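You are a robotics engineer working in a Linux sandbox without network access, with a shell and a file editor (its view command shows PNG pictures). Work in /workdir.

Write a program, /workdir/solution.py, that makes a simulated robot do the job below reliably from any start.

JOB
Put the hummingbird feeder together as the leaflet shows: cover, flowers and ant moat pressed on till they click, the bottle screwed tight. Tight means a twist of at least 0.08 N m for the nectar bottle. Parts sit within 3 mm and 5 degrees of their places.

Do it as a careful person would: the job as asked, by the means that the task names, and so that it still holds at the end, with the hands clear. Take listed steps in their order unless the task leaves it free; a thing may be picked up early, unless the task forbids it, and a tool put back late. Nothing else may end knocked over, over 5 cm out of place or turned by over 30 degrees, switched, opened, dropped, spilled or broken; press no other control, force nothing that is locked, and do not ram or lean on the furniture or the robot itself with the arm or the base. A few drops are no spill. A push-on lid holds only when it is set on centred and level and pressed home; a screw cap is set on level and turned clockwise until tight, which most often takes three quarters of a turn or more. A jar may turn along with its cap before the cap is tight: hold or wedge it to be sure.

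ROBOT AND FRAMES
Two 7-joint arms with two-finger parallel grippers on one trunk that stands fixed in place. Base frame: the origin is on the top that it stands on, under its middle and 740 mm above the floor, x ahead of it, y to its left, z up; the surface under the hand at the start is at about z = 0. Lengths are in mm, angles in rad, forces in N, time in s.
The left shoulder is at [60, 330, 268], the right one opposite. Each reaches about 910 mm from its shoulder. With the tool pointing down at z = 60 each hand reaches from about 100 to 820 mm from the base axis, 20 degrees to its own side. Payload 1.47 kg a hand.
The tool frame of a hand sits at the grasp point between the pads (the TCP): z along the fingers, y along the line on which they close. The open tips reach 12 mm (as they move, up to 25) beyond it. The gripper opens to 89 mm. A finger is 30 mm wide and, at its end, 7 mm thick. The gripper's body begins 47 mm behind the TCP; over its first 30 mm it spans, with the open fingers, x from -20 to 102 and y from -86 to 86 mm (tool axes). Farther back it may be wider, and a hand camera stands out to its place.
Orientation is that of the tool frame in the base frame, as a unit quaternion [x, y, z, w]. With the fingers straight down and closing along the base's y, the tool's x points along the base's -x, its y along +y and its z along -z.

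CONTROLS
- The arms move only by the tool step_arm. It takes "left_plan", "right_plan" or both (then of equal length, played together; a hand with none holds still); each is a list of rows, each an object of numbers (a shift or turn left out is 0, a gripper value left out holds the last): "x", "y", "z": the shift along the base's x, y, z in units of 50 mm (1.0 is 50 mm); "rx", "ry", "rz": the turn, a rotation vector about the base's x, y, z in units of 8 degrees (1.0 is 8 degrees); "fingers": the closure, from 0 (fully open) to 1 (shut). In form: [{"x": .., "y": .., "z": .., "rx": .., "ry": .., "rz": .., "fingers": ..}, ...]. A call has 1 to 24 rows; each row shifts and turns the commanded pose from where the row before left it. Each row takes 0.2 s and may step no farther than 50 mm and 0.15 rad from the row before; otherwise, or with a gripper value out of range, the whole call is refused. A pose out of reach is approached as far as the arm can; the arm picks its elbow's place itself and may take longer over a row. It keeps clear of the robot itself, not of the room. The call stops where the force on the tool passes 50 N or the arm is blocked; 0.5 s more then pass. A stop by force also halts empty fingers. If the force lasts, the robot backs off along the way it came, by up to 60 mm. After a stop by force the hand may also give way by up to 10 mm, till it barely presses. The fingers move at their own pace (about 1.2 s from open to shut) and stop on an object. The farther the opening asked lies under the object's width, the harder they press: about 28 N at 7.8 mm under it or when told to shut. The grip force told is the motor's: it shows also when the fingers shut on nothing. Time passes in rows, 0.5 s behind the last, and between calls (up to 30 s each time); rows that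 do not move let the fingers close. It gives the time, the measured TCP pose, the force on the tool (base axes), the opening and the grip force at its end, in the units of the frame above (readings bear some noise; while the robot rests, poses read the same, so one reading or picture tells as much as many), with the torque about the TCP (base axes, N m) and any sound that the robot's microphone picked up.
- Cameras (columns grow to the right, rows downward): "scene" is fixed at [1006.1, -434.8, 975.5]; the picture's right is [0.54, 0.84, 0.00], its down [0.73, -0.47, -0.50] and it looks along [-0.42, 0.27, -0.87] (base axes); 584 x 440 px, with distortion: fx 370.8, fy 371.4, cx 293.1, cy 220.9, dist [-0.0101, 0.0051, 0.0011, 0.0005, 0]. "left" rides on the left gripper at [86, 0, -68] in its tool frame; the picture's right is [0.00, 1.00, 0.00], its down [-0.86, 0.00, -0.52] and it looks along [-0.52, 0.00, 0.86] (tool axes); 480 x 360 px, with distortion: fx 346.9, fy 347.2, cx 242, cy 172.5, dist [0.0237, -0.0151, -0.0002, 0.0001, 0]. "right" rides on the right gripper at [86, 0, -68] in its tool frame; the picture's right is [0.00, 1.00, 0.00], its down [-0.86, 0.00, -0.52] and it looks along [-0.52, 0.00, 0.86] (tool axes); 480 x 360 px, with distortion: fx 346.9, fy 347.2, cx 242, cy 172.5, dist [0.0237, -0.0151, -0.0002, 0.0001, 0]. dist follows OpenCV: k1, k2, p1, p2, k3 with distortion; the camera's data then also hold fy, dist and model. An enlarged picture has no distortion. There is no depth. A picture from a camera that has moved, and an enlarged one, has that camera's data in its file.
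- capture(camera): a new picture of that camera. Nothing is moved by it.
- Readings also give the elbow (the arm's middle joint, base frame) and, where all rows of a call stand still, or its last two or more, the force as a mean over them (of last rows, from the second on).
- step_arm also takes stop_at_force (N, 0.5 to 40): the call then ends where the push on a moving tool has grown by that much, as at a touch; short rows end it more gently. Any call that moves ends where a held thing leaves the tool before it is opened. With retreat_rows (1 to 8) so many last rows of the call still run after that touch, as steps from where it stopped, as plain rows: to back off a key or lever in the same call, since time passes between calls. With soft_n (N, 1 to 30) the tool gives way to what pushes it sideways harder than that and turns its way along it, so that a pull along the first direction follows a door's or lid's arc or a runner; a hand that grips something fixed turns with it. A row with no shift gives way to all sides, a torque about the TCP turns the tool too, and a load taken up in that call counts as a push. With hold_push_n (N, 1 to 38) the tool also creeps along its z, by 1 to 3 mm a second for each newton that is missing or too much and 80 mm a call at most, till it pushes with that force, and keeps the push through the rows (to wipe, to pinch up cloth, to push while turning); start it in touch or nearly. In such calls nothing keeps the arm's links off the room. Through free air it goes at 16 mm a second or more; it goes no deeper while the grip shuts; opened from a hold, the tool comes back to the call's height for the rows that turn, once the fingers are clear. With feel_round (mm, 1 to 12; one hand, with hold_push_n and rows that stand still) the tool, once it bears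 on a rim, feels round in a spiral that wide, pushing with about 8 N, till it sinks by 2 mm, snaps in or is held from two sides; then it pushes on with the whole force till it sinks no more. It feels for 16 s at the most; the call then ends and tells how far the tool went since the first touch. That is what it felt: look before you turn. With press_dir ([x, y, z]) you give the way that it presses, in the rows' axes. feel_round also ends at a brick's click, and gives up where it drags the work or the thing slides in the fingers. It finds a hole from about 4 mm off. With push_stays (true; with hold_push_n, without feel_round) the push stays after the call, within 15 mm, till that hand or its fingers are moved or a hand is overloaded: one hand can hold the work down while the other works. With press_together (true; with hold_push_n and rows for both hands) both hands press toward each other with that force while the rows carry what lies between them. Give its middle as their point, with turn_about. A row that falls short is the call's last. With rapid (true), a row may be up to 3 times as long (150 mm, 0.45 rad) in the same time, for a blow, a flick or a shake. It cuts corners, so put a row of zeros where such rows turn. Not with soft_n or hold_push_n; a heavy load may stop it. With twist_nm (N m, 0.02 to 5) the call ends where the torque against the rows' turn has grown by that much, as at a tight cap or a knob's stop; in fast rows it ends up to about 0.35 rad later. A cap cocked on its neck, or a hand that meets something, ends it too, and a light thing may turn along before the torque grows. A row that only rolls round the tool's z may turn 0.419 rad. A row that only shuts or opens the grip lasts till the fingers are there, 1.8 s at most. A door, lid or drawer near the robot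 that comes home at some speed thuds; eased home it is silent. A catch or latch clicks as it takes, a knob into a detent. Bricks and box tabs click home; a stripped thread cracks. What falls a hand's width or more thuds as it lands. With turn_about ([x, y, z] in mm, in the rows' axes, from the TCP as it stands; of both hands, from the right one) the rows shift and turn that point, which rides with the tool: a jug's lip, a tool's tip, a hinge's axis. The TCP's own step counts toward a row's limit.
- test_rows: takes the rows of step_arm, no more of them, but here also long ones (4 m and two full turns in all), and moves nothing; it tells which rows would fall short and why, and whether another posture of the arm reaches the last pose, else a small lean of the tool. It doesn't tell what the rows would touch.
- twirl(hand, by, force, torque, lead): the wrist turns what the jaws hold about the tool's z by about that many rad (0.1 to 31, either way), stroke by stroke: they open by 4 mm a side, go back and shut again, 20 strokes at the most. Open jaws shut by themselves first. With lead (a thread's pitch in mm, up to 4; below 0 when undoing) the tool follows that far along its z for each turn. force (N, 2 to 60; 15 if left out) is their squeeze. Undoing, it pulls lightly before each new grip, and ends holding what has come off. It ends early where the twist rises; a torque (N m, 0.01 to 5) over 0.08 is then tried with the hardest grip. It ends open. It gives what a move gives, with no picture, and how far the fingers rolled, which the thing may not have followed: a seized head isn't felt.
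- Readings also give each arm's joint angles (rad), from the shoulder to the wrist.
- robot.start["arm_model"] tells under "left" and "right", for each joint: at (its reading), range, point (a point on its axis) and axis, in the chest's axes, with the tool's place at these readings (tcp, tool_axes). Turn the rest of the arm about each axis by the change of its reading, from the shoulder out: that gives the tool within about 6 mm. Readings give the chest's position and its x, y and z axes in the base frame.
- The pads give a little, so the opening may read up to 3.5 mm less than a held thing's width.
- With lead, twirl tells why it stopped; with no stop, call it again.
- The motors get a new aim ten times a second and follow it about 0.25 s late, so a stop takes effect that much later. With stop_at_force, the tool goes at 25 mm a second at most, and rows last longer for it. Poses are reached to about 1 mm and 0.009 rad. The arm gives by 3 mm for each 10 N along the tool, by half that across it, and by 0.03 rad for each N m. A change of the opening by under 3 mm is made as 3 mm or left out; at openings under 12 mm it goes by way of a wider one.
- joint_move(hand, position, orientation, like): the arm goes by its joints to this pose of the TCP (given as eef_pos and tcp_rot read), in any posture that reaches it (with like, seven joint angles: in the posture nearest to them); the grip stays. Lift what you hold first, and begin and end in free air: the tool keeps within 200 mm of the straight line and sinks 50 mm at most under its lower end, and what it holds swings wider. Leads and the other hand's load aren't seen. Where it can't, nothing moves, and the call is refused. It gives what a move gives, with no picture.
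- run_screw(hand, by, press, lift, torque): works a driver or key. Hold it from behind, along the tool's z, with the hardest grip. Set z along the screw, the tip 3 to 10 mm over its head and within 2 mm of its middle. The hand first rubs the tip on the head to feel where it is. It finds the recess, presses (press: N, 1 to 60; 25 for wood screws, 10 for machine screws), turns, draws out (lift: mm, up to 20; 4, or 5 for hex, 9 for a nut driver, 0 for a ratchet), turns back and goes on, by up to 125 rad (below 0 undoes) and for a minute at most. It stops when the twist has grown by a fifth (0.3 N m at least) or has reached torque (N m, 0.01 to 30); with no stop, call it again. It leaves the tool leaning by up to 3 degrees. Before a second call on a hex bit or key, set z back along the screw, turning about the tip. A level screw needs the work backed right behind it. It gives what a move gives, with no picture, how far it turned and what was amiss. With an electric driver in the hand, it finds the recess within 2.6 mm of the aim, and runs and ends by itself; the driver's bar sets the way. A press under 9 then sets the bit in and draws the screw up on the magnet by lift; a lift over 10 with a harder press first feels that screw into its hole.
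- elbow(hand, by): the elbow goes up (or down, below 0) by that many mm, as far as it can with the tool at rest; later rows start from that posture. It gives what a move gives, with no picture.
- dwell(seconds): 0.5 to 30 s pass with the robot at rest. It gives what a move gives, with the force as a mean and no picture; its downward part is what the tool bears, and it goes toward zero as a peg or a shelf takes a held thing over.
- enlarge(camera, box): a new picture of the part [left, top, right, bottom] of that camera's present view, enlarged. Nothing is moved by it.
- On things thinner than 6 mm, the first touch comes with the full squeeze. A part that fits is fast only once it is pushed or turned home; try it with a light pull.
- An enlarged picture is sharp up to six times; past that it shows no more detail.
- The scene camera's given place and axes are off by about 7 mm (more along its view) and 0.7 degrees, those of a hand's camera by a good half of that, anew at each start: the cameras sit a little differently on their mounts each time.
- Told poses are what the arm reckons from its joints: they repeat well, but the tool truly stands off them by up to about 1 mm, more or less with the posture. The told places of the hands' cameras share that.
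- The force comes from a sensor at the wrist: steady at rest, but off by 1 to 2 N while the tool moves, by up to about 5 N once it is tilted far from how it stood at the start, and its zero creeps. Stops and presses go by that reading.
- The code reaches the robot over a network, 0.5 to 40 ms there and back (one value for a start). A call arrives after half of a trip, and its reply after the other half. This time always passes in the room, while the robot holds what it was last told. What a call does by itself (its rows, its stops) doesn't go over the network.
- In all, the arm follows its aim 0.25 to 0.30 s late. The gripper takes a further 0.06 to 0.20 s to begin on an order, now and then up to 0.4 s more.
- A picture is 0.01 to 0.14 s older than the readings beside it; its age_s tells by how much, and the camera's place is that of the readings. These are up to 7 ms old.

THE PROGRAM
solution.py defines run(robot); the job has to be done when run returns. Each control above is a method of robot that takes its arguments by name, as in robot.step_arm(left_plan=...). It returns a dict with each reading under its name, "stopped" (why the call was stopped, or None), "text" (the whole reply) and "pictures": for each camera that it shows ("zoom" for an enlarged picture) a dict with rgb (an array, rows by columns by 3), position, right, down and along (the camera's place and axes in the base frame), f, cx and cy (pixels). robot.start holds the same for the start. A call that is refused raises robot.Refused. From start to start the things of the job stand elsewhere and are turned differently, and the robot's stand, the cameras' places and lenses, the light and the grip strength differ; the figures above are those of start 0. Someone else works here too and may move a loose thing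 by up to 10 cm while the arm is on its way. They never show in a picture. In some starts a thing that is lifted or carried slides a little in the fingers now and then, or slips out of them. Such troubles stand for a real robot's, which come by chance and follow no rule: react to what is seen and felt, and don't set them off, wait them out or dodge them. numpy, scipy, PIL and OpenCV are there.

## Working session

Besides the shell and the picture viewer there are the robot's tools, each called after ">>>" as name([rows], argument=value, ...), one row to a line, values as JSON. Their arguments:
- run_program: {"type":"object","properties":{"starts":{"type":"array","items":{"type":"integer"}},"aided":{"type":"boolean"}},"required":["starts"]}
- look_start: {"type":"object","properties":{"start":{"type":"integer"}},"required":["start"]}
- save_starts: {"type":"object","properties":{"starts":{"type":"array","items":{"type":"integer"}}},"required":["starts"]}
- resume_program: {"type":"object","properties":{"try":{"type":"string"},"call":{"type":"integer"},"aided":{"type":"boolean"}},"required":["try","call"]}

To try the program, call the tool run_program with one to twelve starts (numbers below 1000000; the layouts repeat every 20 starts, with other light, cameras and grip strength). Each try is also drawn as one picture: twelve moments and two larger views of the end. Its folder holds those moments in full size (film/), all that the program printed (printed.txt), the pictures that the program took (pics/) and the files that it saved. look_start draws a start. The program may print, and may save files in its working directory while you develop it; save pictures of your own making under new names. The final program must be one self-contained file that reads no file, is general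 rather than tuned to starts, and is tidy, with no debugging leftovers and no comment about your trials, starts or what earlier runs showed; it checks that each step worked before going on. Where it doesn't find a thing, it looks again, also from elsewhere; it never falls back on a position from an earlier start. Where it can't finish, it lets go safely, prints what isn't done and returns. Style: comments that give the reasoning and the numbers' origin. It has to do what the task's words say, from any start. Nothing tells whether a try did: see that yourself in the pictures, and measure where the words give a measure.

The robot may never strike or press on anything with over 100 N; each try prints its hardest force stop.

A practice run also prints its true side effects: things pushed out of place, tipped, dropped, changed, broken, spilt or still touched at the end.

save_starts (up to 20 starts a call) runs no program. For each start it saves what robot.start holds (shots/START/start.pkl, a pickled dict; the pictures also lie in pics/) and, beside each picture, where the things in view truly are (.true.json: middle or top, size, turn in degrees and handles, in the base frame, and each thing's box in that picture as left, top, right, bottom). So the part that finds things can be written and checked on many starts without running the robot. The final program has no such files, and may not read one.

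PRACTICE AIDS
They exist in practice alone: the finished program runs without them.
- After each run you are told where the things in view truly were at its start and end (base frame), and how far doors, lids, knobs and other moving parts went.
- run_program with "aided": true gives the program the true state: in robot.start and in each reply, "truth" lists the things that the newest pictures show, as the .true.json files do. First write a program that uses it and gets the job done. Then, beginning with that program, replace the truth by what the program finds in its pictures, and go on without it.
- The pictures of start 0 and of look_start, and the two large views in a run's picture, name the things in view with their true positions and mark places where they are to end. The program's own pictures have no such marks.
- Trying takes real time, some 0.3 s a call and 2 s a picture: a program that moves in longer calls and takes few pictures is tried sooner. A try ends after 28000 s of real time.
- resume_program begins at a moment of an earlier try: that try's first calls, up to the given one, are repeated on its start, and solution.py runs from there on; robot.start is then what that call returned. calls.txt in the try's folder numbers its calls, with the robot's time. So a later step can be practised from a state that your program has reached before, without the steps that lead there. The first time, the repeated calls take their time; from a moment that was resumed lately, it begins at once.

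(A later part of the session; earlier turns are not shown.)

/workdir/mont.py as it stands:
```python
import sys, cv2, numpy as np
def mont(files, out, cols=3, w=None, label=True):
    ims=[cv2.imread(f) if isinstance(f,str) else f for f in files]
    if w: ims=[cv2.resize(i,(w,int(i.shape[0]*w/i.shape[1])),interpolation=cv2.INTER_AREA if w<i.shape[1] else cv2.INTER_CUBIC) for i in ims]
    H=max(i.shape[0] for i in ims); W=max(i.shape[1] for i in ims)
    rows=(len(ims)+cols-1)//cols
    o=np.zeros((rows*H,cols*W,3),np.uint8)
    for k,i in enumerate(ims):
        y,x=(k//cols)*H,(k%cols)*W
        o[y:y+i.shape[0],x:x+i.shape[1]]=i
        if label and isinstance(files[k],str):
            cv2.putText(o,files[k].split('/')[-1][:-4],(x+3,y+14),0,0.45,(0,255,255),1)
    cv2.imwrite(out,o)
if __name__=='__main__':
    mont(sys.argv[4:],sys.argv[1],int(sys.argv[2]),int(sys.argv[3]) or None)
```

>>> run_program(starts=[0,1,2,3,4,5,9,12,14,15,16,17], aided=true)

```text
start 0: the program ran to its end; ended at 452 s after 353 calls; force stops 0; side effects: none; picture: runs/026_start0/film.png
truly, at the start (base frame, mm): feeder basin middle [432.0, -124.0, 20.0], turned -155.0 degrees; perch ring middle [656.0, -168.0, 10.0], turned -83.0 degrees; feeder cover middle [872.0, -249.0, 15.0], turned -59.0 degrees; plastic flower middle [-26.0, -193.0, 13.0], turned 152.0 degrees; plastic flower middle [145.0, -29.0, 13.0], turned -149.0 degrees; plastic flower middle [255.0, -51.0, 11.0], turned -11.0 degrees; nectar bottle middle [43.0, -188.0, 29.0], turned -134.0 degrees; ant moat middle [253.0, 2.0, 28.0], turned -83.0 degrees; feeder leaflet middle [459.0, 313.0, 133.0], turned -4.0 degrees; drying board middle [153.0, -109.0, 28.0], turned 0.0 degrees
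truly, at the end (base frame, mm): feeder basin middle [466.0, -58.0, 20.0], turned -142.0 degrees; perch ring middle [465.0, -59.0, 28.0], turned -71.0 degrees; feeder cover middle [466.0, -58.0, 45.0], turned 155.0 degrees; plastic flower middle [451.0, -18.0, 58.0], turned -90.0 degrees; plastic flower middle [506.0, -43.0, 58.0], turned 110.0 degrees; plastic flower middle [480.0, -98.0, 58.0], turned 135.0 degrees; plastic flower middle [425.0, -73.0, 58.0], turned 55.0 degrees; nectar bottle middle [466.0, -58.0, 105.0], turned 35.0 degrees; ant moat middle [466.0, -58.0, 180.0], turned -60.0 degrees
181 the flowers: the fingers met something on their way to the flower
267 the flowers: the fingers met something on their way to the flower
313 the flowers: the flower is no longer as it was
452 The feeder is assembled.

start 1: the program ran to its end; ended at 354 s after 287 calls; force stops 0; side effects: none; picture: runs/026_start1/film.png
truly, at the start (base frame, mm): feeder basin middle [450.0, -144.0, 20.0], turned -85.0 degrees; perch ring middle [681.0, -142.0, 10.0], turned -8.0 degrees; feeder cover middle [869.0, -12.0, 15.0], turned -95.0 degrees; plastic flower middle [237.0, 52.0, 13.0], turned -54.0 degrees; plastic flower middle [361.0, 3.0, 13.0], turned -84.0 degrees; plastic flower middle [-7.0, -131.0, 25.0], turned -68.0 degrees; plastic flower middle [144.0, -121.0, 25.0], turned 65.0 degrees; nectar bottle middle [203.0, -191.0, 27.0], turned 17.0 degrees; ant moat middle [137.0, 71.0, 28.0], turned 46.0 degrees; feeder leaflet middle [513.0, 271.0, 133.0], turned -19.0 degrees; drying board middle [153.0, -110.0, 28.0], turned 0.0 degrees
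truly, at the end (base frame, mm): feeder basin middle [456.0, -141.0, 20.0], turned -93.0 degrees; perch ring middle [456.0, -141.0, 28.0], turned -55.0 degrees; feeder cover middle [456.0, -141.0, 45.0], turned 157.0 degrees; plastic flower middle [496.0, -125.0, 58.0], turned -51.0 degrees; plastic flower middle [441.0, -101.0, 58.0], turned -147.0 degrees; plastic flower middle [417.0, -157.0, 58.0], turned 169.0 degrees; plastic flower middle [472.0, -181.0, 58.0], turned 3.0 degrees; nectar bottle middle [456.0, -141.0, 105.0], turned 56.0 degrees; ant moat middle [456.0, -141.0, 180.0], turned 75.0 degrees
233 the bottle: the bottle is not in the fingers as it should be
354 The feeder is assembled.

start 2: the program ran to its end; ended at 333 s after 281 calls; force stops 0; side effects: none; picture: runs/026_start2/film.png
truly, at the start (base frame, mm): feeder basin middle [194.0, 195.0, 20.0], turned 179.0 degrees; perch ring middle [386.0, 60.0, 10.0], turned -92.0 degrees; feeder cover middle [304.0, -222.0, 15.0], turned 177.0 degrees; plastic flower middle [394.0, 522.0, 13.0], turned -31.0 degrees; plastic flower middle [166.0, 563.0, 25.0], turned -167.0 degrees; plastic flower middle [383.0, 381.0, 13.0], turned -4.0 degrees; nectar bottle middle [349.0, 444.0, 27.0], turned -8.0 degrees; ant moat middle [415.0, 321.0, 28.0], turned -177.0 degrees; feeder leaflet middle [614.0, 249.0, 133.0], turned -93.0 degrees; drying board middle [194.0, 539.0, 28.0], turned -85.0 degrees
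truly, at the end (base frame, mm): feeder basin middle [224.0, -72.0, 20.0], turned -148.0 degrees; perch ring middle [224.0, -71.0, 28.0], turned -96.0 degrees; feeder cover middle [224.0, -72.0, 45.0], turned 167.0 degrees; plastic flower middle [201.0, -35.0, 58.0], turned -85.0 degrees; plastic flower middle [260.0, -49.0, 58.0], turned 40.0 degrees; plastic flower middle [187.0, -94.0, 58.0], turned -130.0 degrees; plastic flower middle [247.0, -108.0, 58.0], turned -160.0 degrees; nectar bottle middle [224.0, -72.0, 105.0], turned -17.0 degrees; ant moat middle [224.0, -72.0, 180.0], turned 112.0 degrees
333 The feeder is assembled.

start 3: the program ran to its end; ended at 376 s after 301 calls; force stops 0; side effects: none; picture: runs/026_start3/film.png
truly, at the start (base frame, mm): feeder basin middle [377.0, -45.0, 20.0], turned -107.0 degrees; perch ring middle [614.0, 10.0, 10.0], turned 92.0 degrees; feeder cover middle [811.0, -223.0, 15.0], turned 89.0 degrees; plastic flower middle [-34.0, -161.0, 13.0], turned -63.0 degrees; plastic flower middle [193.0, -202.0, 13.0], turned 98.0 degrees; plastic flower middle [130.0, -188.0, 13.0], turned 43.0 degrees; plastic flower middle [87.0, -129.0, 24.0], turned 119.0 degrees; nectar bottle middle [142.0, 14.0, 27.0], turned 146.0 degrees; ant moat middle [242.0, 94.0, 28.0], turned -87.0 degrees; feeder leaflet middle [454.0, 196.0, 76.0], turned -48.0 degrees
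truly, at the end (base frame, mm): feeder basin middle [389.0, -232.0, 20.0], turned -122.0 degrees; perch ring middle [388.0, -232.0, 28.0], turned 98.0 degrees; feeder cover middle [389.0, -232.0, 45.0], turned 38.0 degrees; plastic flower middle [383.0, -275.0, 58.0], turned -12.0 degrees; plastic flower middle [346.0, -227.0, 58.0], turned 50.0 degrees; plastic flower middle [394.0, -190.0, 58.0], turned 60.0 degrees; plastic flower middle [431.0, -238.0, 58.0], turned 115.0 degrees; nectar bottle middle [389.0, -232.0, 105.0], turned 146.0 degrees; ant moat middle [389.0, -232.0, 180.0], turned -178.0 degrees
345 the ant moat: the moat is no longer as it was
376 The feeder is assembled.

start 4: the program ran to its end; ended at 383 s after 317 calls; force stops 0; side effects: none; picture: runs/026_start4/film.png
truly, at the start (base frame, mm): feeder basin middle [285.0, 239.0, 20.0], turned -82.0 degrees; perch ring middle [211.0, 33.0, 10.0], turned 178.0 degrees; feeder cover middle [342.0, -215.0, 15.0], turned -113.0 degrees; plastic flower middle [169.0, 261.0, 13.0], turned 55.0 degrees; plastic flower middle [360.0, 533.0, 13.0], turned -51.0 degrees; plastic flower middle [260.0, 438.0, 12.0], turned -5.0 degrees; plastic flower middle [159.0, 633.0, 13.0], turned 24.0 degrees; nectar bottle middle [14.0, 796.0, 27.0], turned 153.0 degrees; ant moat middle [339.0, 464.0, 28.0], turned 10.0 degrees; feeder leaflet middle [615.0, 90.0, 133.0], turned -90.0 degrees; drying board middle [212.0, 538.0, 28.0], turned -93.0 degrees
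truly, at the end (base frame, mm): feeder basin middle [392.0, 157.0, 20.0], turned -112.0 degrees; perch ring middle [393.0, 158.0, 28.0], turned 154.0 degrees; feeder cover middle [392.0, 157.0, 45.0], turned -106.0 degrees; plastic flower middle [354.0, 137.0, 58.0], turned 51.0 degrees; plastic flower middle [430.0, 178.0, 58.0], turned -131.0 degrees; plastic flower middle [413.0, 119.0, 58.0], turned -83.0 degrees; plastic flower middle [371.0, 195.0, 58.0], turned -28.0 degrees; nectar bottle middle [392.0, 157.0, 105.0], turned 41.0 degrees; ant moat middle [392.0, 157.0, 180.0], turned -30.0 degrees
383 The feeder is assembled.

start 5: the program ran to its end; ended at 408 s after 356 calls; force stops 0; side effects: none; picture: runs/026_start5/film.png
truly, at the start (base frame, mm): feeder basin middle [206.0, 207.0, 20.0], turned -147.0 degrees; perch ring middle [304.0, -34.0, 10.0], turned 49.0 degrees; feeder cover middle [297.0, -250.0, 15.0], turned 0.0 degrees; plastic flower middle [143.0, 449.0, 25.0], turned -84.0 degrees; plastic flower middle [340.0, 297.0, 13.0], turned 176.0 degrees; plastic flower middle [316.0, 514.0, 13.0], turned 106.0 degrees; plastic flower middle [122.0, 586.0, 13.0], turned 38.0 degrees; nectar bottle middle [365.0, 421.0, 27.0], turned 91.0 degrees; ant moat middle [355.0, 202.0, 28.0], turned 147.0 degrees; feeder leaflet middle [632.0, 180.0, 133.0], turned -102.0 degrees; drying board middle [175.0, 502.0, 28.0], turned -93.0 degrees
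truly, at the end (base frame, mm): feeder basin middle [194.0, 133.0, 20.0], turned -171.0 degrees; perch ring middle [194.0, 134.0, 28.0], turned -10.0 degrees; feeder cover middle [194.0, 133.0, 45.0], turned -22.0 degrees; plastic flower middle [177.0, 173.0, 58.0], turned -178.0 degrees; plastic flower middle [211.0, 94.0, 58.0], turned 158.0 degrees; plastic flower middle [154.0, 116.0, 58.0], turned 34.0 degrees; plastic flower middle [233.0, 150.0, 58.0], turned -22.0 degrees; nectar bottle middle [194.0, 133.0, 105.0], turned 1.0 degrees; ant moat middle [194.0, 133.0, 180.0], turned 130.0 degrees
352 the ant moat: the moat does not go in
408 The feeder is assembled.

start 9: the program ran to its end; ended at 371 s after 299 calls; force stops 0; side effects: none; picture: runs/026_start9/film.png
truly, at the start (base frame, mm): feeder basin middle [217.0, 215.0, 20.0], turned 0.0 degrees; perch ring middle [282.0, -2.0, 10.0], turned 70.0 degrees; feeder cover middle [307.0, -255.0, 15.0], turned -122.0 degrees; plastic flower middle [148.0, 486.0, 13.0], turned -60.0 degrees; plastic flower middle [174.0, 564.0, 13.0], turned -16.0 degrees; plastic flower middle [267.0, 424.0, 25.0], turned -110.0 degrees; plastic flower middle [300.0, 556.0, 13.0], turned -133.0 degrees; nectar bottle middle [370.0, 532.0, 27.0], turned 127.0 degrees; ant moat middle [340.0, 291.0, 28.0], turned 26.0 degrees; feeder leaflet middle [589.0, 123.0, 133.0], turned -75.0 degrees; drying board middle [240.0, 498.0, 28.0], turned -90.0 degrees
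truly, at the end (base frame, mm): feeder basin middle [427.0, -144.0, 20.0], turned -28.0 degrees; perch ring middle [428.0, -143.0, 28.0], turned 27.0 degrees; feeder cover middle [427.0, -144.0, 45.0], turned -124.0 degrees; plastic flower middle [385.0, -152.0, 58.0], turned -55.0 degrees; plastic flower middle [469.0, -135.0, 58.0], turned 150.0 degrees; plastic flower middle [436.0, -186.0, 58.0], turned -53.0 degrees; plastic flower middle [419.0, -101.0, 58.0], turned 158.0 degrees; nectar bottle middle [427.0, -144.0, 105.0], turned 73.0 degrees; ant moat middle [427.0, -144.0, 180.0], turned -12.0 degrees
48 the ring: the basin is no longer as it was
371 The feeder is assembled.

start 12: the program crashed; ended at 902 s after 503 calls; force stops 0; side effects: none; picture: runs/026_start12/film.png
truly, at the start (base frame, mm): feeder basin middle [262.0, -205.0, 20.0], turned -50.0 degrees; perch ring middle [359.0, -416.0, 10.0], turned 141.0 degrees; feeder cover middle [583.0, -534.0, 15.0], turned 82.0 degrees; plastic flower middle [137.0, -273.0, 13.0], turned 80.0 degrees; plastic flower middle [324.0, -106.0, 13.0], turned -165.0 degrees; plastic flower middle [41.0, -228.0, 25.0], turned 164.0 degrees; plastic flower middle [150.0, 59.0, 13.0], turned 168.0 degrees; nectar bottle middle [171.0, -121.0, 27.0], turned -170.0 degrees; feeder leaflet middle [554.0, -62.0, 133.0], turned -49.0 degrees
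truly, at the end (base frame, mm): perch ring middle [383.0, -283.0, 28.0], turned 155.0 degrees; feeder cover middle [382.0, -281.0, 45.0], turned 117.0 degrees; plastic flower middle [395.0, -240.0, 58.0], turned 176.0 degrees; plastic flower middle [41.0, -228.0, 25.0], turned 164.0 degrees; plastic flower middle [341.0, -267.0, 58.0], turned 172.0 degrees; nectar bottle middle [235.0, -46.0, 27.0], turned 100.0 degrees; ant moat middle [221.0, 89.0, 28.0], turned 133.0 degrees
ets at the flower
605 the flowers: no hand gets at the flower
630 the flowers: no hand gets at the flower
678 the flowers: no hand gets at the flower
737 the flowers: no hand gets at the flower
784 the flowers: no hand gets at the flower
809 the flowers: no hand gets at the flower
856 the flowers: no hand gets at the flower
Traceback (most recent call last):
  File "solution.py", line 2318, in run
    Job(robot).run()
    ~~~~~~~~~~~~~~^^
  File "solution.py", line 2333, in <lambda>
    new = lambda *a, **k: f(old, *a, **k)
                          ~^^^^^^^^^^^^^^
  File "solution.py", line 2406, in _
    try: old(self)
         ~~~^^^^^^
  File "solution.py", line 1818, in run
    while steps and self.persist(*steps[0]):
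                    ~~~~~~~~~~~~^^^^^^^^^^^
  File "solution.py", line 1831, in persist
    if step():
       ~~~~^^
  File "solution.py", line 1815, in <lambda>
    ('the flowers', lambda: self.click_in(table.flowers), 3),
                            ~~~~~~~~~~~~~^^^^^^^^^^^^^^^
  File "solution.py", line 1882, in click_in
    if not self.bring(part):
           ~~~~~~~~~~^^^^^^
  File "solution.py", line 1983, in bring
    self.make_room(part)
    ~~~~~~~~~~~~~~^^^^^^
  File "solution.py", line 2140, in make_room
    if not (part in table.flowers and part.leeway > 150 and self.nudge(part)):
                                                            ~~~~~~~~~~^^^^^^
  File "solution.py", line 2165, in nudge
    gone = self.sweep(ways, costs, 0, [flower])
  File "solution.py", line 2175, in sweep
    rig.fingers(hand, opening)
    ~~~~~~~~~~~^^^^^^^^^^^^^^^
  File "solution.py", line 1329, in fingers
    self.step(hand, [{'fingers': float(np.clip(1 - width / OPEN, 0, 1))}])
    ~~~~~~~~~^^^^^^^^^^^^^^^^^^^^^^^^^^^^^^^^^^^^^^^^^^^^^^^^^^^^^^^^^^^^^
  File "solution.py", line 1279, in step
    return self.call('step_arm', **{hand + '_plan': rows}, **options)['stopped']
           ~~~~~~~~~^^^^^^^^^^^^^^^^^^^^^^^^^^^^^^^^^^^^^^^^^^^^^^^^^
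  File "solution.py", line 2333, in <lambda>
    new = lambda *a, **k: f(old, *a, **k)
                          ~^^^^^^^^^^^^^^
  File "solution.py", line 2364, in _
    if st['t'] > CAP: raise SystemError('time cap')
                      ^^^^^^^^^^^^^^^^^^^^^^^^^^^^^
SystemError: time cap

start 14: the program ran to its end; ended at 328 s after 285 calls; force stops 0; side effects: none; picture: runs/026_start14/film.png
truly, at the start (base frame, mm): feeder basin middle [246.0, 232.0, 20.0], turned -74.0 degrees; perch ring middle [314.0, -7.0, 10.0], turned -106.0 degrees; feeder cover middle [345.0, -256.0, 15.0], turned -179.0 degrees; plastic flower middle [373.0, 494.0, 13.0], turned -162.0 degrees; plastic flower middle [291.0, 384.0, 25.0], turned -42.0 degrees; plastic flower middle [163.0, 692.0, 13.0], turned 60.0 degrees; plastic flower middle [416.0, 147.0, 13.0], turned 166.0 degrees; nectar bottle middle [176.0, 602.0, 27.0], turned 157.0 degrees; ant moat middle [386.0, 295.0, 28.0], turned 108.0 degrees; drying board middle [269.0, 516.0, 28.0], turned -92.0 degrees; feeder leaflet middle [626.0, 254.0, 133.0], turned -88.0 degrees
truly, at the end (base frame, mm): feeder basin middle [287.0, 195.0, 20.0], turned -96.0 degrees; perch ring middle [287.0, 195.0, 28.0], turned -90.0 degrees; feeder cover middle [287.0, 195.0, 45.0], turned -146.0 degrees; plastic flower middle [244.0, 203.0, 58.0], turned -138.0 degrees; plastic flower middle [295.0, 237.0, 58.0], turned -128.0 degrees; plastic flower middle [279.0, 153.0, 58.0], turned 25.0 degrees; plastic flower middle [329.0, 187.0, 58.0], turned -127.0 degrees; nectar bottle middle [287.0, 195.0, 105.0], turned 58.0 degrees; ant moat middle [287.0, 195.0, 180.0], turned 113.0 degrees
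328 The feeder is assembled.

start 15: the program ran to its end; ended at 391 s after 312 calls; force stops 0; side effects: none; picture: runs/026_start15/film.png
truly, at the start (base frame, mm): feeder basin middle [180.0, 6.0, 20.0], turned 19.0 degrees; perch ring middle [351.0, -200.0, 10.0], turned -92.0 degrees; feeder cover middle [232.0, -439.0, 15.0], turned -117.0 degrees; plastic flower middle [178.0, 372.0, 13.0], turned 47.0 degrees; plastic flower middle [148.0, 431.0, 11.0], turned -150.0 degrees; plastic flower middle [308.0, -60.0, 13.0], turned -76.0 degrees; plastic flower middle [421.0, 0.0, 13.0], turned 63.0 degrees; nectar bottle middle [321.0, 352.0, 27.0], turned 92.0 degrees; ant moat middle [479.0, 187.0, 28.0], turned -159.0 degrees; feeder leaflet middle [567.0, -138.0, 133.0], turned -91.0 degrees; drying board middle [240.0, 298.0, 28.0], turned -90.0 degrees
truly, at the end (base frame, mm): feeder basin middle [240.0, 27.0, 20.0], turned 16.0 degrees; perch ring middle [239.0, 27.0, 28.0], turned -67.0 degrees; feeder cover middle [240.0, 27.0, 45.0], turned -89.0 degrees; plastic flower middle [270.0, 58.0, 58.0], turned 113.0 degrees; plastic flower middle [270.0, -3.0, 58.0], turned -90.0 degrees; plastic flower middle [210.0, -4.0, 58.0], turned -122.0 degrees; plastic flower middle [209.0, 57.0, 58.0], turned 117.0 degrees; nectar bottle middle [240.0, 27.0, 105.0], turned 92.0 degrees; ant moat middle [240.0, 27.0, 180.0], turned 156.0 degrees
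262 the bottle: the left arm was stopped: stopped (left hand): the held thing left the tool; the commanded pose is now the measured one
391 The feeder is assembled.

start 16: the program ran to its end; ended at 354 s after 296 calls; force stops 0; side effects: none; picture: runs/026_start16/film.png
truly, at the start (base frame, mm): feeder basin middle [334.0, 47.0, 20.0], turned -179.0 degrees; perch ring middle [575.0, -171.0, 10.0], turned -141.0 degrees; feeder cover middle [870.0, -19.0, 15.0], turned -153.0 degrees; plastic flower middle [33.0, -142.0, 25.0], turned -91.0 degrees; plastic flower middle [225.0, 69.0, 13.0], turned 138.0 degrees; plastic flower middle [78.0, -168.0, 13.0], turned 64.0 degrees; plastic flower middle [507.0, 4.0, 13.0], turned 143.0 degrees; nectar bottle middle [-20.0, -189.0, 29.0], turned -49.0 degrees; ant moat middle [129.0, 12.0, 28.0], turned -111.0 degrees; feeder leaflet middle [485.0, 309.0, 133.0], turned -5.0 degrees
truly, at the end (base frame, mm): feeder basin middle [393.0, 88.0, 20.0], turned 164.0 degrees; perch ring middle [393.0, 87.0, 28.0], turned -116.0 degrees; feeder cover middle [393.0, 88.0, 45.0], turned -71.0 degrees; plastic flower middle [432.0, 69.0, 58.0], turned 120.0 degrees; plastic flower middle [374.0, 49.0, 58.0], turned 152.0 degrees; plastic flower middle [354.0, 106.0, 58.0], turned 71.0 degrees; plastic flower middle [411.0, 127.0, 58.0], turned 123.0 degrees; nectar bottle middle [393.0, 88.0, 105.0], turned 170.0 degrees; ant moat middle [393.0, 88.0, 180.0], turned -132.0 degrees
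354 The feeder is assembled.

start 17: the program ran to its end; ended at 383 s after 313 calls; force stops 0; side effects: none; picture: runs/026_start17/film.png
truly, at the start (base frame, mm): feeder basin middle [326.0, 228.0, 20.0], turned -14.0 degrees; perch ring middle [257.0, -39.0, 10.0], turned -10.0 degrees; feeder cover middle [338.0, -258.0, 15.0], turned -82.0 degrees; plastic flower middle [146.0, 590.0, 13.0], turned 99.0 degrees; plastic flower middle [169.0, 307.0, 13.0], turned -122.0 degrees; plastic flower middle [439.0, 278.0, 13.0], turned -68.0 degrees; plastic flower middle [198.0, 712.0, 12.0], turned 126.0 degrees; nectar bottle middle [317.0, 536.0, 27.0], turned -119.0 degrees; ant moat middle [418.0, 393.0, 28.0], turned 14.0 degrees; feeder leaflet middle [595.0, 160.0, 133.0], turned -88.0 degrees; drying board middle [244.0, 537.0, 28.0], turned -100.0 degrees
truly, at the end (base frame, mm): feeder basin middle [364.0, 166.0, 20.0], turned -33.0 degrees; perch ring middle [364.0, 166.0, 28.0], turned -24.0 degrees; feeder cover middle [364.0, 166.0, 45.0], turned -57.0 degrees; plastic flower middle [373.0, 208.0, 58.0], turned -8.0 degrees; plastic flower middle [322.0, 175.0, 58.0], turned -95.0 degrees; plastic flower middle [355.0, 124.0, 58.0], turned -81.0 degrees; plastic flower middle [406.0, 157.0, 58.0], turned -27.0 degrees; nectar bottle middle [364.0, 166.0, 105.0], turned 45.0 degrees; ant moat middle [364.0, 166.0, 180.0], turned -29.0 degrees
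100 the cover: the fingers missed the cover
383 The feeder is assembled.
```

```bash
cd /workdir; for r in runs/026_start*; do echo $r $(grep -c "snap" $r/log.txt) pop=$(grep -c "pop" $r/log.txt) thud=$(grep -ci "thud" $r/log.txt) refused=$(grep -c REFUSED $r/log.txt) reach=$(grep -c "out of reach" $r/log.txt) $(tail -1 $r/log.txt); done; grep -E "PLAN|PRINT|BOARD|SPOT|SEE identify flower" runs/026_start12/log.txt | cut -c1-150 | head -90
```

```text
runs/026_start0 6 pop=0 thud=0 refused=7 reach=0 451.6 END cpu 53 MB 268
runs/026_start1 6 pop=0 thud=0 refused=0 reach=0 353.8 END cpu 28 MB 268
runs/026_start12 4 pop=0 thud=0 refused=8 reach=0 901.9 END cpu 207 MB 939
runs/026_start14 6 pop=0 thud=0 refused=0 reach=0 327.9 END cpu 22 MB 267
runs/026_start15 6 pop=0 thud=0 refused=0 reach=0 391.1 END cpu 28 MB 266
runs/026_start16 6 pop=0 thud=0 refused=3 reach=0 354.1 END cpu 26 MB 293
runs/026_start17 6 pop=0 thud=0 refused=0 reach=0 382.7 END cpu 25 MB 269
runs/026_start2 6 pop=0 thud=0 refused=1 reach=0 333.0 END cpu 24 MB 266
runs/026_start3 6 pop=0 thud=0 refused=5 reach=0 376.1 END cpu 41 MB 305
runs/026_start4 6 pop=0 thud=0 refused=0 reach=0 383.4 END cpu 25 MB 267
runs/026_start5 6 pop=0 thud=0 refused=0 reach=0 408.2 END cpu 24 MB 269
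runs/026_start9 6 pop=0 thud=0 refused=0 reach=0 371.4 END cpu 27 MB 270
 36.2 SPOT basin [ 262.  -202.    19.2] v20
 36.2 SPOT ring [ 362.  -414.     9.1] v20
 36.2 SPOT cover [ 582. -530.   15.] v20
 36.2 SPOT bottle [ 170. -130.   27.] v20
 36.2 SPOT moat [ 190. -346.   28.] v20
 36.2 SPOT board [ -50.  -118.    27.5] v20
 36.2 SPOT flower [ 146.  -274.    12.3] v20
 36.2 SPOT flower [ 326.  -106.    12.3] v20
 36.2 SPOT flower [154.   58.   12.3] v20
 36.2 SPOT flower [  42.  -230.    24.4] v20
 36.2 BOARD [ -49.9 -122.2   27.5] 144 ['0.58', '0.52']
 44.6 PLAN basin ('right', 'grip 0', array([ 325., -225.,    0.]), 0.0, False) cpu 0.1
 64.4 PLAN ring ('right', 'grip 0', array([ 326.6, -224.7,   18.4]), 0.0, True) cpu 0.1
 85.9 SEE identify flower v32 [ 325.4 -106.6   12.3] tilt 0.0 low -0.0 share 0.93 err [ 1.4 -0.6 -0.7] tilt 0 
 91.6 PLAN cover ('right', 'grip 0', array([ 326.1, -225.3,   30. ]), 0.0, True) cpu 0.1
119.8 SEE identify flower v38 [ 136.3 -273.1   12.4] tilt 0.0 low 0.0 share 0.92 err [-0.7 -0.1 -0.6] tilt 0 
119.8 PLAN flower None cpu 0.3
119.8 PLAN flower None cpu 1.2
127.6 PLAN flower ('left', 'grip 10', array([250., -75.,   0.]), 0, False) cpu 0.8
148.3 SEE identify flower v41 [ 323.3 -106.6   12.2] tilt 0.0 low -0.2 share 0.99 err [-0.7 -0.6 -0.8] tilt 0 
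148.3 PLAN flower ('left', 'grip 1', array([ 341.9, -185.1,   45. ]), 0.0, True) cpu 0.1
169.2 SEE identify flower v46 [149.4  59.1  12.1] tilt 0.0 low -0.2 share 1.00 err [-0.6  0.1 -0.9] tilt 0 
169.2 PLAN flower ('left', 'grip 1', array([ 285.9, -207.1,   45. ]), 0.0, True) cpu 0.1
194.4 SEE identify flower v51 [  31.9 -249.4   11. ] tilt 123.8 low -0.0 share 0.37 err [ -9.1 -21.4 -14. ] tilt 0 LOW
200.1 SPOT flower [  36.  -228.    24.4] v53
213.6 SEE identify flower v54 [  40.  -227.7   24.3] tilt 0.0 low 11.9 share 0.93 err [-1.   0.3 -0.7] tilt 0 
213.6 PLAN flower None cpu 0.3
213.6 PLAN flower None cpu 1.2
213.6 PRINT the flowers: the left hand finds no way there
238.6 SEE identify flower v55 [250.  -74.5  12.4] tilt 0.0 low 0.1 share 0.97 err [ 0.   0.5 -0.6] tilt 0 
238.6 PLAN flower ('left', 'grip 1', array([ 309.2, -264.2,   45. ]), 0.0, True) cpu 0.1
266.3 SEE identify flower v60 [  39.8 -227.7   24.2] tilt 0.0 low 11.9 share 0.97 err [-1.2  0.3 -0.8] tilt 0 
266.3 PLAN flower None cpu 0.3
266.3 PLAN flower None cpu 1.1
276.5 PLAN flower None cpu 1.1
280.4 PLAN flower None cpu 1.2
280.4 PRINT the flowers: no hand gets at the flower
286.1 SEE identify flower v61 [  31.6 -250.1   11. ] tilt 123.8 low -0.0 share 0.36 err [ -9.4 -22.1 -14. ] tilt 0 LOW
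296.2 SPOT flower [  33.8 -225.7   24.4] v63
310.9 SEE identify flower v64 [  40.2 -227.5   24.3] tilt 0.0 low 12.0 share 0.95 err [-0.8  0.5 -0.7] tilt 0 
310.9 PLAN flower None cpu 0.3
310.9 PLAN flower None cpu 1.1
321.2 PLAN flower None cpu 1.1
324.1 PLAN flower None cpu 1.2
328.0 PLAN bottle ('left', 'grip 3', array([235., -45.,   0.]), None, False) cpu 0.5
354.4 SEE identify flower v68 [  39.5 -227.4   24.2] tilt 0.0 low 11.9 share 0.97 err [-1.5  0.6 -0.8] tilt 0 
354.4 PLAN flower None cpu 0.4
354.4 PLAN flower None cpu 1.2
363.3 PLAN flower None cpu 1.2
366.4 PLAN flower None cpu 1.1
371.9 PLAN moat ('left', 'grip 1', array([220.,  90.,   0.]), 0.0, False) cpu 0.2
392.3 SEE identify flower v72 [  40.3 -227.7   24.4] tilt 0.0 low 12.0 share 0.33 err [-0.7  0.3 -0.6] tilt 0 LOW
402.6 SPOT flower [  33.5 -225.4   24.4] v74
411.7 SEE identify flower v75 [  39.9 -227.8   24.4] tilt 0.0 low 12.1 share 0.99 err [-1.1  0.2 -0.6] tilt 0 
411.7 PLAN flower None cpu 0.3
411.7 PLAN flower None cpu 1.1
421.9 PLAN flower None cpu 1.2
424.9 PLAN flower None cpu 1.2
431.5 PRINT the flowers: no hand gets at the flower
440.9 SEE identify flower v76 [  40.2 -227.7   24.4] tilt 0.0 low 12.0 share 0.99 err [-0.8  0.3 -0.6] tilt 0 
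440.9 PLAN flower None cpu 0.3
440.9 PLAN flower None cpu 1.0
453.1 PLAN flower None cpu 1.1
455.9 PLAN flower None cpu 1.1
485.7 SEE identify flower v79 [  31.8 -249.7   11. ] tilt 123.8 low -0.0 share 0.38 err [ -9.2 -21.7 -14. ] tilt 0 LOW
498.3 SPOT flower [  34.2 -225.7   24.4] v81
512.0 SEE identify flower v82 [  39.8 -227.3   24.3] tilt 0.0 low 12.0 share 0.97 err [-1.2  0.7 -0.7] tilt 0 
512.0 PLAN flower None cpu 0.4
512.0 PLAN flower None cpu 1.2
523.7 PLAN flower None cpu 1.1
526.6 PLAN flower None cpu 1.3
532.9 PRINT the flowers: no hand gets at the flower
541.4 SEE identify flower v83 [  39.8 -227.3   24.4] tilt 0.0 low 12.0 share 0.99 err [-1.2  0.7 -0.6] tilt 0 
541.4 PLAN flower None cpu 0.4
541.4 PLAN flower None cpu 1.1
550.8 PLAN flower None cpu 1.1
553.7 PLAN flower None cpu 1.1
558.4 PRINT the flowers: no hand gets at the flower
566.1 SEE identify flower v84 [  32.1 -249.7   11. ] tilt 123.8 low -0.0 share 0.34 err [ -8.9 -21.7 -14. ] tilt 0 LOW
578.8 SPOT flower [  33.8 -225.3   24.4] v86
588.5 SEE identify flower v87 [  40.2 -228.    24.4] tilt 0.0 low 12.0 share 0.99 err [-0.8  0.  -0.6] tilt 0 
588.5 PLAN flower None cpu 0.3
588.5 PLAN flower None cpu 1.1
597.6 PLAN flower None cpu 1.1
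600.5 PLAN flower None cpu 1.0
605.0 PRINT the flowers: no hand gets at the flower
613.8 SEE identify flower v88 [  39.9 -227.7   24.4] tilt 0.0 low 12.0 share 0.98 err [-1.1  0.3 -0.6] tilt 0 
613.8 PLAN flower None cpu 0.3
613.8 PLAN flower None cpu 1.1
622.8 PLAN flower None cpu 1.0
```

View /workdir/runs/026_start12/film.png

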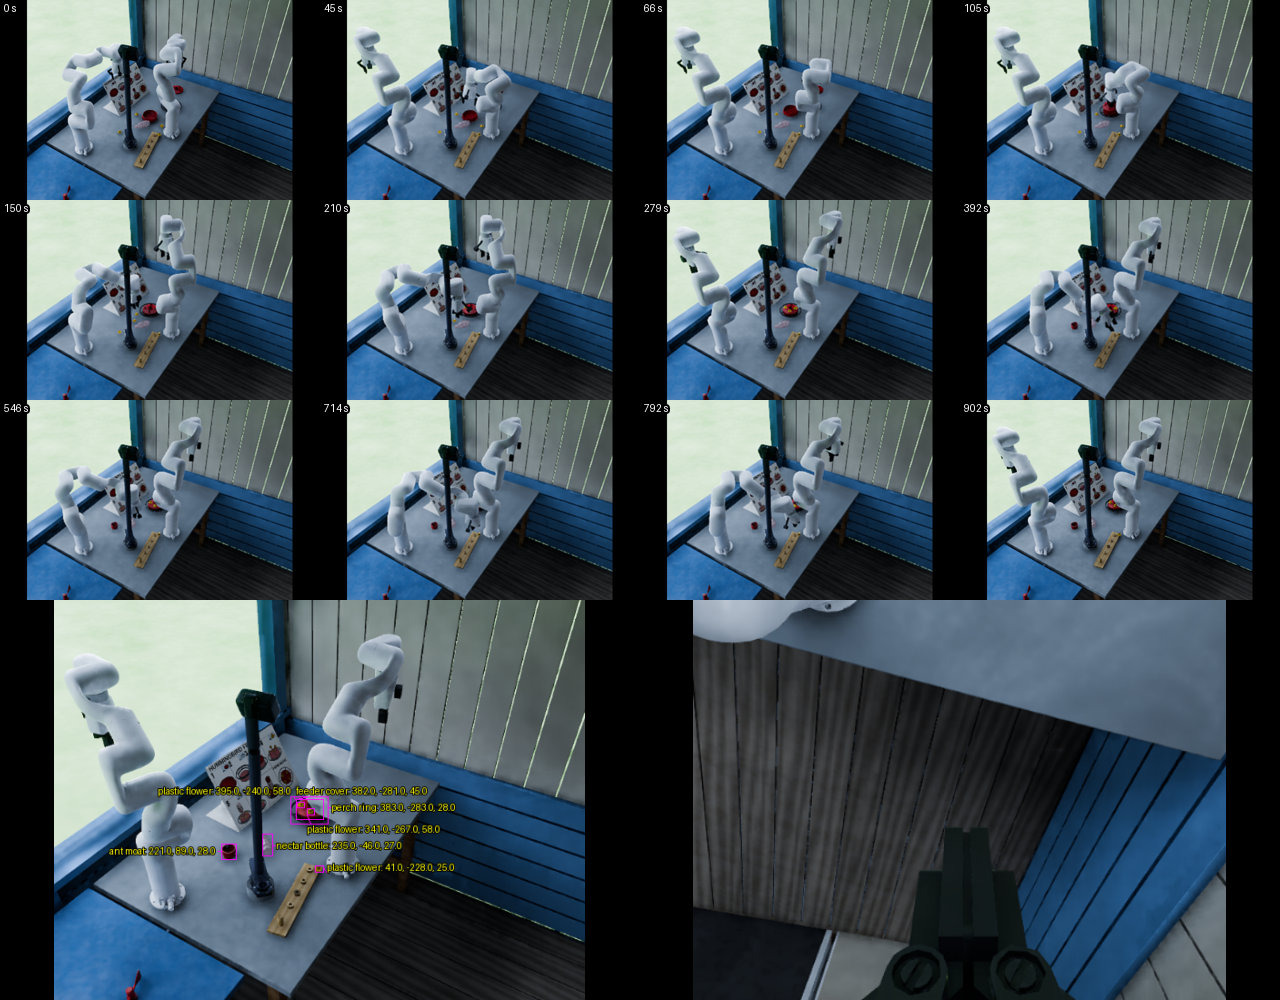

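```bash
cd /workdir && cat src/32_shapes.py | sed -n 1,114p; ls runs/026_start12/ov | sed -n 20,45p
```

```text
# ---------------------------------------------------------------- the parts' shapes

def circle(radius, z, count=48):
    angles = around(count)
    return np.c_[radius * np.cos(angles), radius * np.sin(angles), np.full(count, float(z))]


def lathe(profile, count=48):
    """The corner points of a convex body of revolution, from (radius, height) pairs."""
    return np.vstack([circle(radius, z, count) for radius, z in profile])


def slab(half_width, y_range, end, corner):
    """A finger's plate: 45 mm long up to its end, where the corners are rounded."""
    rim = [(half_width - corner * (1 - np.cos(a)), end - corner * (1 - np.sin(a)))
           for a in np.linspace(0, np.pi / 2, 4)] + [(half_width, end - 45)]
    return np.array([(side * x, y, z) for x, z in rim for side in (-1, 1) for y in y_range])


def plank(start, end):
    """A length of the drying board, which is 70 mm wide and 12 mm thick."""
    return np.array([(x, y, z) for x in (start, end) for y in (-35, 35) for z in (0, 12)], float)


def hoop(inner, outer, low, high):
    """A ring as 24 convex lengths."""
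    corners = np.stack([circle(radius, z, 24) for radius in (inner, outer) for z in (low, high)], 1)
    return list(np.concatenate([corners, np.roll(corners, 1, 0)], 1))


class Shape:
    """A thing as convex pieces, in a frame at its foot with z up as it sits in the feeder.

    Holes are dark discs that face up, each with the pieces that can hide it. Stripes are thin red
    circles. Wires take room, but hardly show. Screens are what is opaque of an open thing."""

    def __init__(self, colour, pieces, holes=(), stripes=(), wires=(), screens=()):
        self.colour, self.pieces, self.holes, self.stripes = colour, pieces, holes, stripes
        self.solids = pieces + list(wires)
        self.screens = screens or self.solids
        self.points = np.vstack(self.solids)
        self.centre = Z * (self.points[:, 2].min() + self.points[:, 2].max()) / 2
        self.size = 2 * np.linalg.norm(self.points - self.centre, axis=1).max()

    def middle(self, pose):
        return pose[0] + pose[1] @ self.centre

    def lowest(self, pose):
        return float(pose[0][2] + (self.points @ pose[1][2]).min())

    def standing(self, rotation, at, floor=0.0):
        """The pose with this rotation whose middle is over a place and that touches the floor."""
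        pose = at - rotation @ self.centre, rotation
        return shifted(pose, (floor - self.lowest(pose)) * Z)

    def columns(self, pose):
        """Upright columns (x, y, radius, top) that hold the shape: a row of them for each piece."""
        columns = []
        for piece in self.solids:
            points = pose[0] + piece @ pose[1].T
            middle, (long, wide), angle = cv2.minAreaRect(points[:, :2].astype('f4'))
            along = heading(np.radians(angle + 90 * (wide > long)))[:2]
            half, radius = abs(long - wide) / 2, min(long, wide) / 2
            columns += [(*(middle + along * step), radius, points[:, 2].max())
                        for step in np.linspace(-half, half, 1 + round(4 * half / max(radius, 4)))]
        return np.array(columns)

    @cached_property
    def balls(self):
        """Small balls spread over the outline, to stand for the thing while it is carried."""
        radius, chosen = 1 + self.size / 30, [self.points[0]]
        apart = np.linalg.norm(self.points - chosen[0], axis=1)
        while apart.max() > 4.5 * radius:
            chosen.append(self.points[apart.argmax()])
            apart = np.minimum(apart, np.linalg.norm(self.points - chosen[-1], axis=1))
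        chosen = np.array(chosen)
        return np.c_[chosen - radius * unit(chosen - self.centre), np.full(len(chosen), radius)]


def fingers_shape(width):
    """Both fingers in the tool frame: rubber pad, steel plate and the block behind it."""
    tip, half = tip_reach(width), width / 2
    return Shape('dark', [piece * vec(1, side, 1) for side in (-1, 1) for piece in (
        slab(14.6, (half, half + 1.9), tip - 0.7, 2.6), slab(15.8, (half + 1.9, half + 7), tip + 0.3, 3.3),
        slab(7.1, (half + 7, half + 14.4), tip - 9.2, 2))])


# All sizes were measured by fitting these shapes to close-ups from many sides.
PORTS = [42.9 * heading(a) for a in around(4)]
PETALS = [8.4 * heading(a) for a in around(5)]
BASIN = Shape('red', [lathe([(49, 0), (64.3, 14), (64.3, 18.4)]), lathe([(58.85, 18), (58.85, 38.4)])])
RING = Shape('dark', [lathe([(87.6, 9.2), (90, 11.5), (90, 15.9), (87.6, 18.2)], 72),
                      lathe([(64.5, 0), (64.5, 11)])],
             screens=hoop(83, 90, 9.5, 18) + hoop(60, 64.5, 0, 11))
COVER = Shape('red', [lathe([(63.05, 0), (63.05, 13)]), lathe([(19, 13), (19, 30)], 24)]
              + [port + lathe([(9.5, 13), (9.5, 24)], 16) for port in PORTS],
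              holes=[(circle(13.95, 28.55), ())] + [(port + circle(4.8, 22.9, 24), (1,)) for port in PORTS])
FLOWER = Shape('yellow', [lathe([(3.9, 0), (4.65, 1), (4.65, 9)], 16),
                          lathe([(7.25, 11), (7.25, 21.3), (5, 24.7)], 20)]
               + [petal + lathe([(7.05, 9.1), (7.05, 11.1)], 24) for petal in PETALS],
               holes=[(circle(1.78, 24.7, 16), ())])
BOTTLE = Shape('pink', [lathe([(13.75, 0), (13.75, 20)], 24),
                        lathe([(13.75, 20), (27, 40), (27, 101), (20, 106.5)]),
                        lathe([(20, 106.5), (20, 118.8), (19, 120)], 32)],
               stripes=[circle(27.1, z) for z in (55.2, 70.2, 85.2)])
MOAT = Shape('red', [lathe([(23.9, 0), (23.9, 15.8)]), lathe([(26.95, 15.8), (26.95, 35.9)])],
             wires=[lathe([(10, 36), (10, 50), (4, 56)], 12)])
SOCKETS = np.array([x * X for x in (-46, 16, 78, 140)])
BOARD = Shape('wood', [plank(-172.5, 172.5), plank(-172.5, -156), plank(156, 172.5),
                       lathe([(9, 12), (9, 55)], 16) - 129 * X]
              + [socket + lathe([(11, 12), (11, 24)], 16) for socket in SOCKETS],
              holes=[(socket + circle(4.8, 23, 16), ()) for socket in SOCKETS])
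040_hand_flower.jpg
041_identify_flower.jpg
042_confirm_flower.jpg
043_hand_flower.jpg
044_hand_flower.jpg
045_track_cover.jpg
046_identify_flower.jpg
047_confirm_flower.jpg
048_hand_flower.jpg
049_hand_flower.jpg
050_track_cover.jpg
051_identify_flower.jpg
052_identify_cover.jpg
054_identify_flower.jpg
055_identify_flower.jpg
056_confirm_flower.jpg
057_hand_flower.jpg
058_hand_flower.jpg
059_track_cover.jpg
060_identify_flower.jpg
061_identify_flower.jpg
062_identify_cover.jpg
064_identify_flower.jpg
065_identify_bottle.jpg
066_confirm_bottle.jpg
067_hand_bottle.jpg
```

```bash
cd /workdir && python3 mont.py v/a.png 3 480 runs/026_start12/ov/05[14]_identify_flower.jpg runs/026_start12/ov/06[014]_identify_flower.jpg runs/026_start12/ov/072_identify_flower.jpg; grep -E "BOARD" runs/026_start12/log.txt
```

```text
 36.2 BOARD [ -49.9 -122.2   27.5] 144 ['0.58', '0.52']
```

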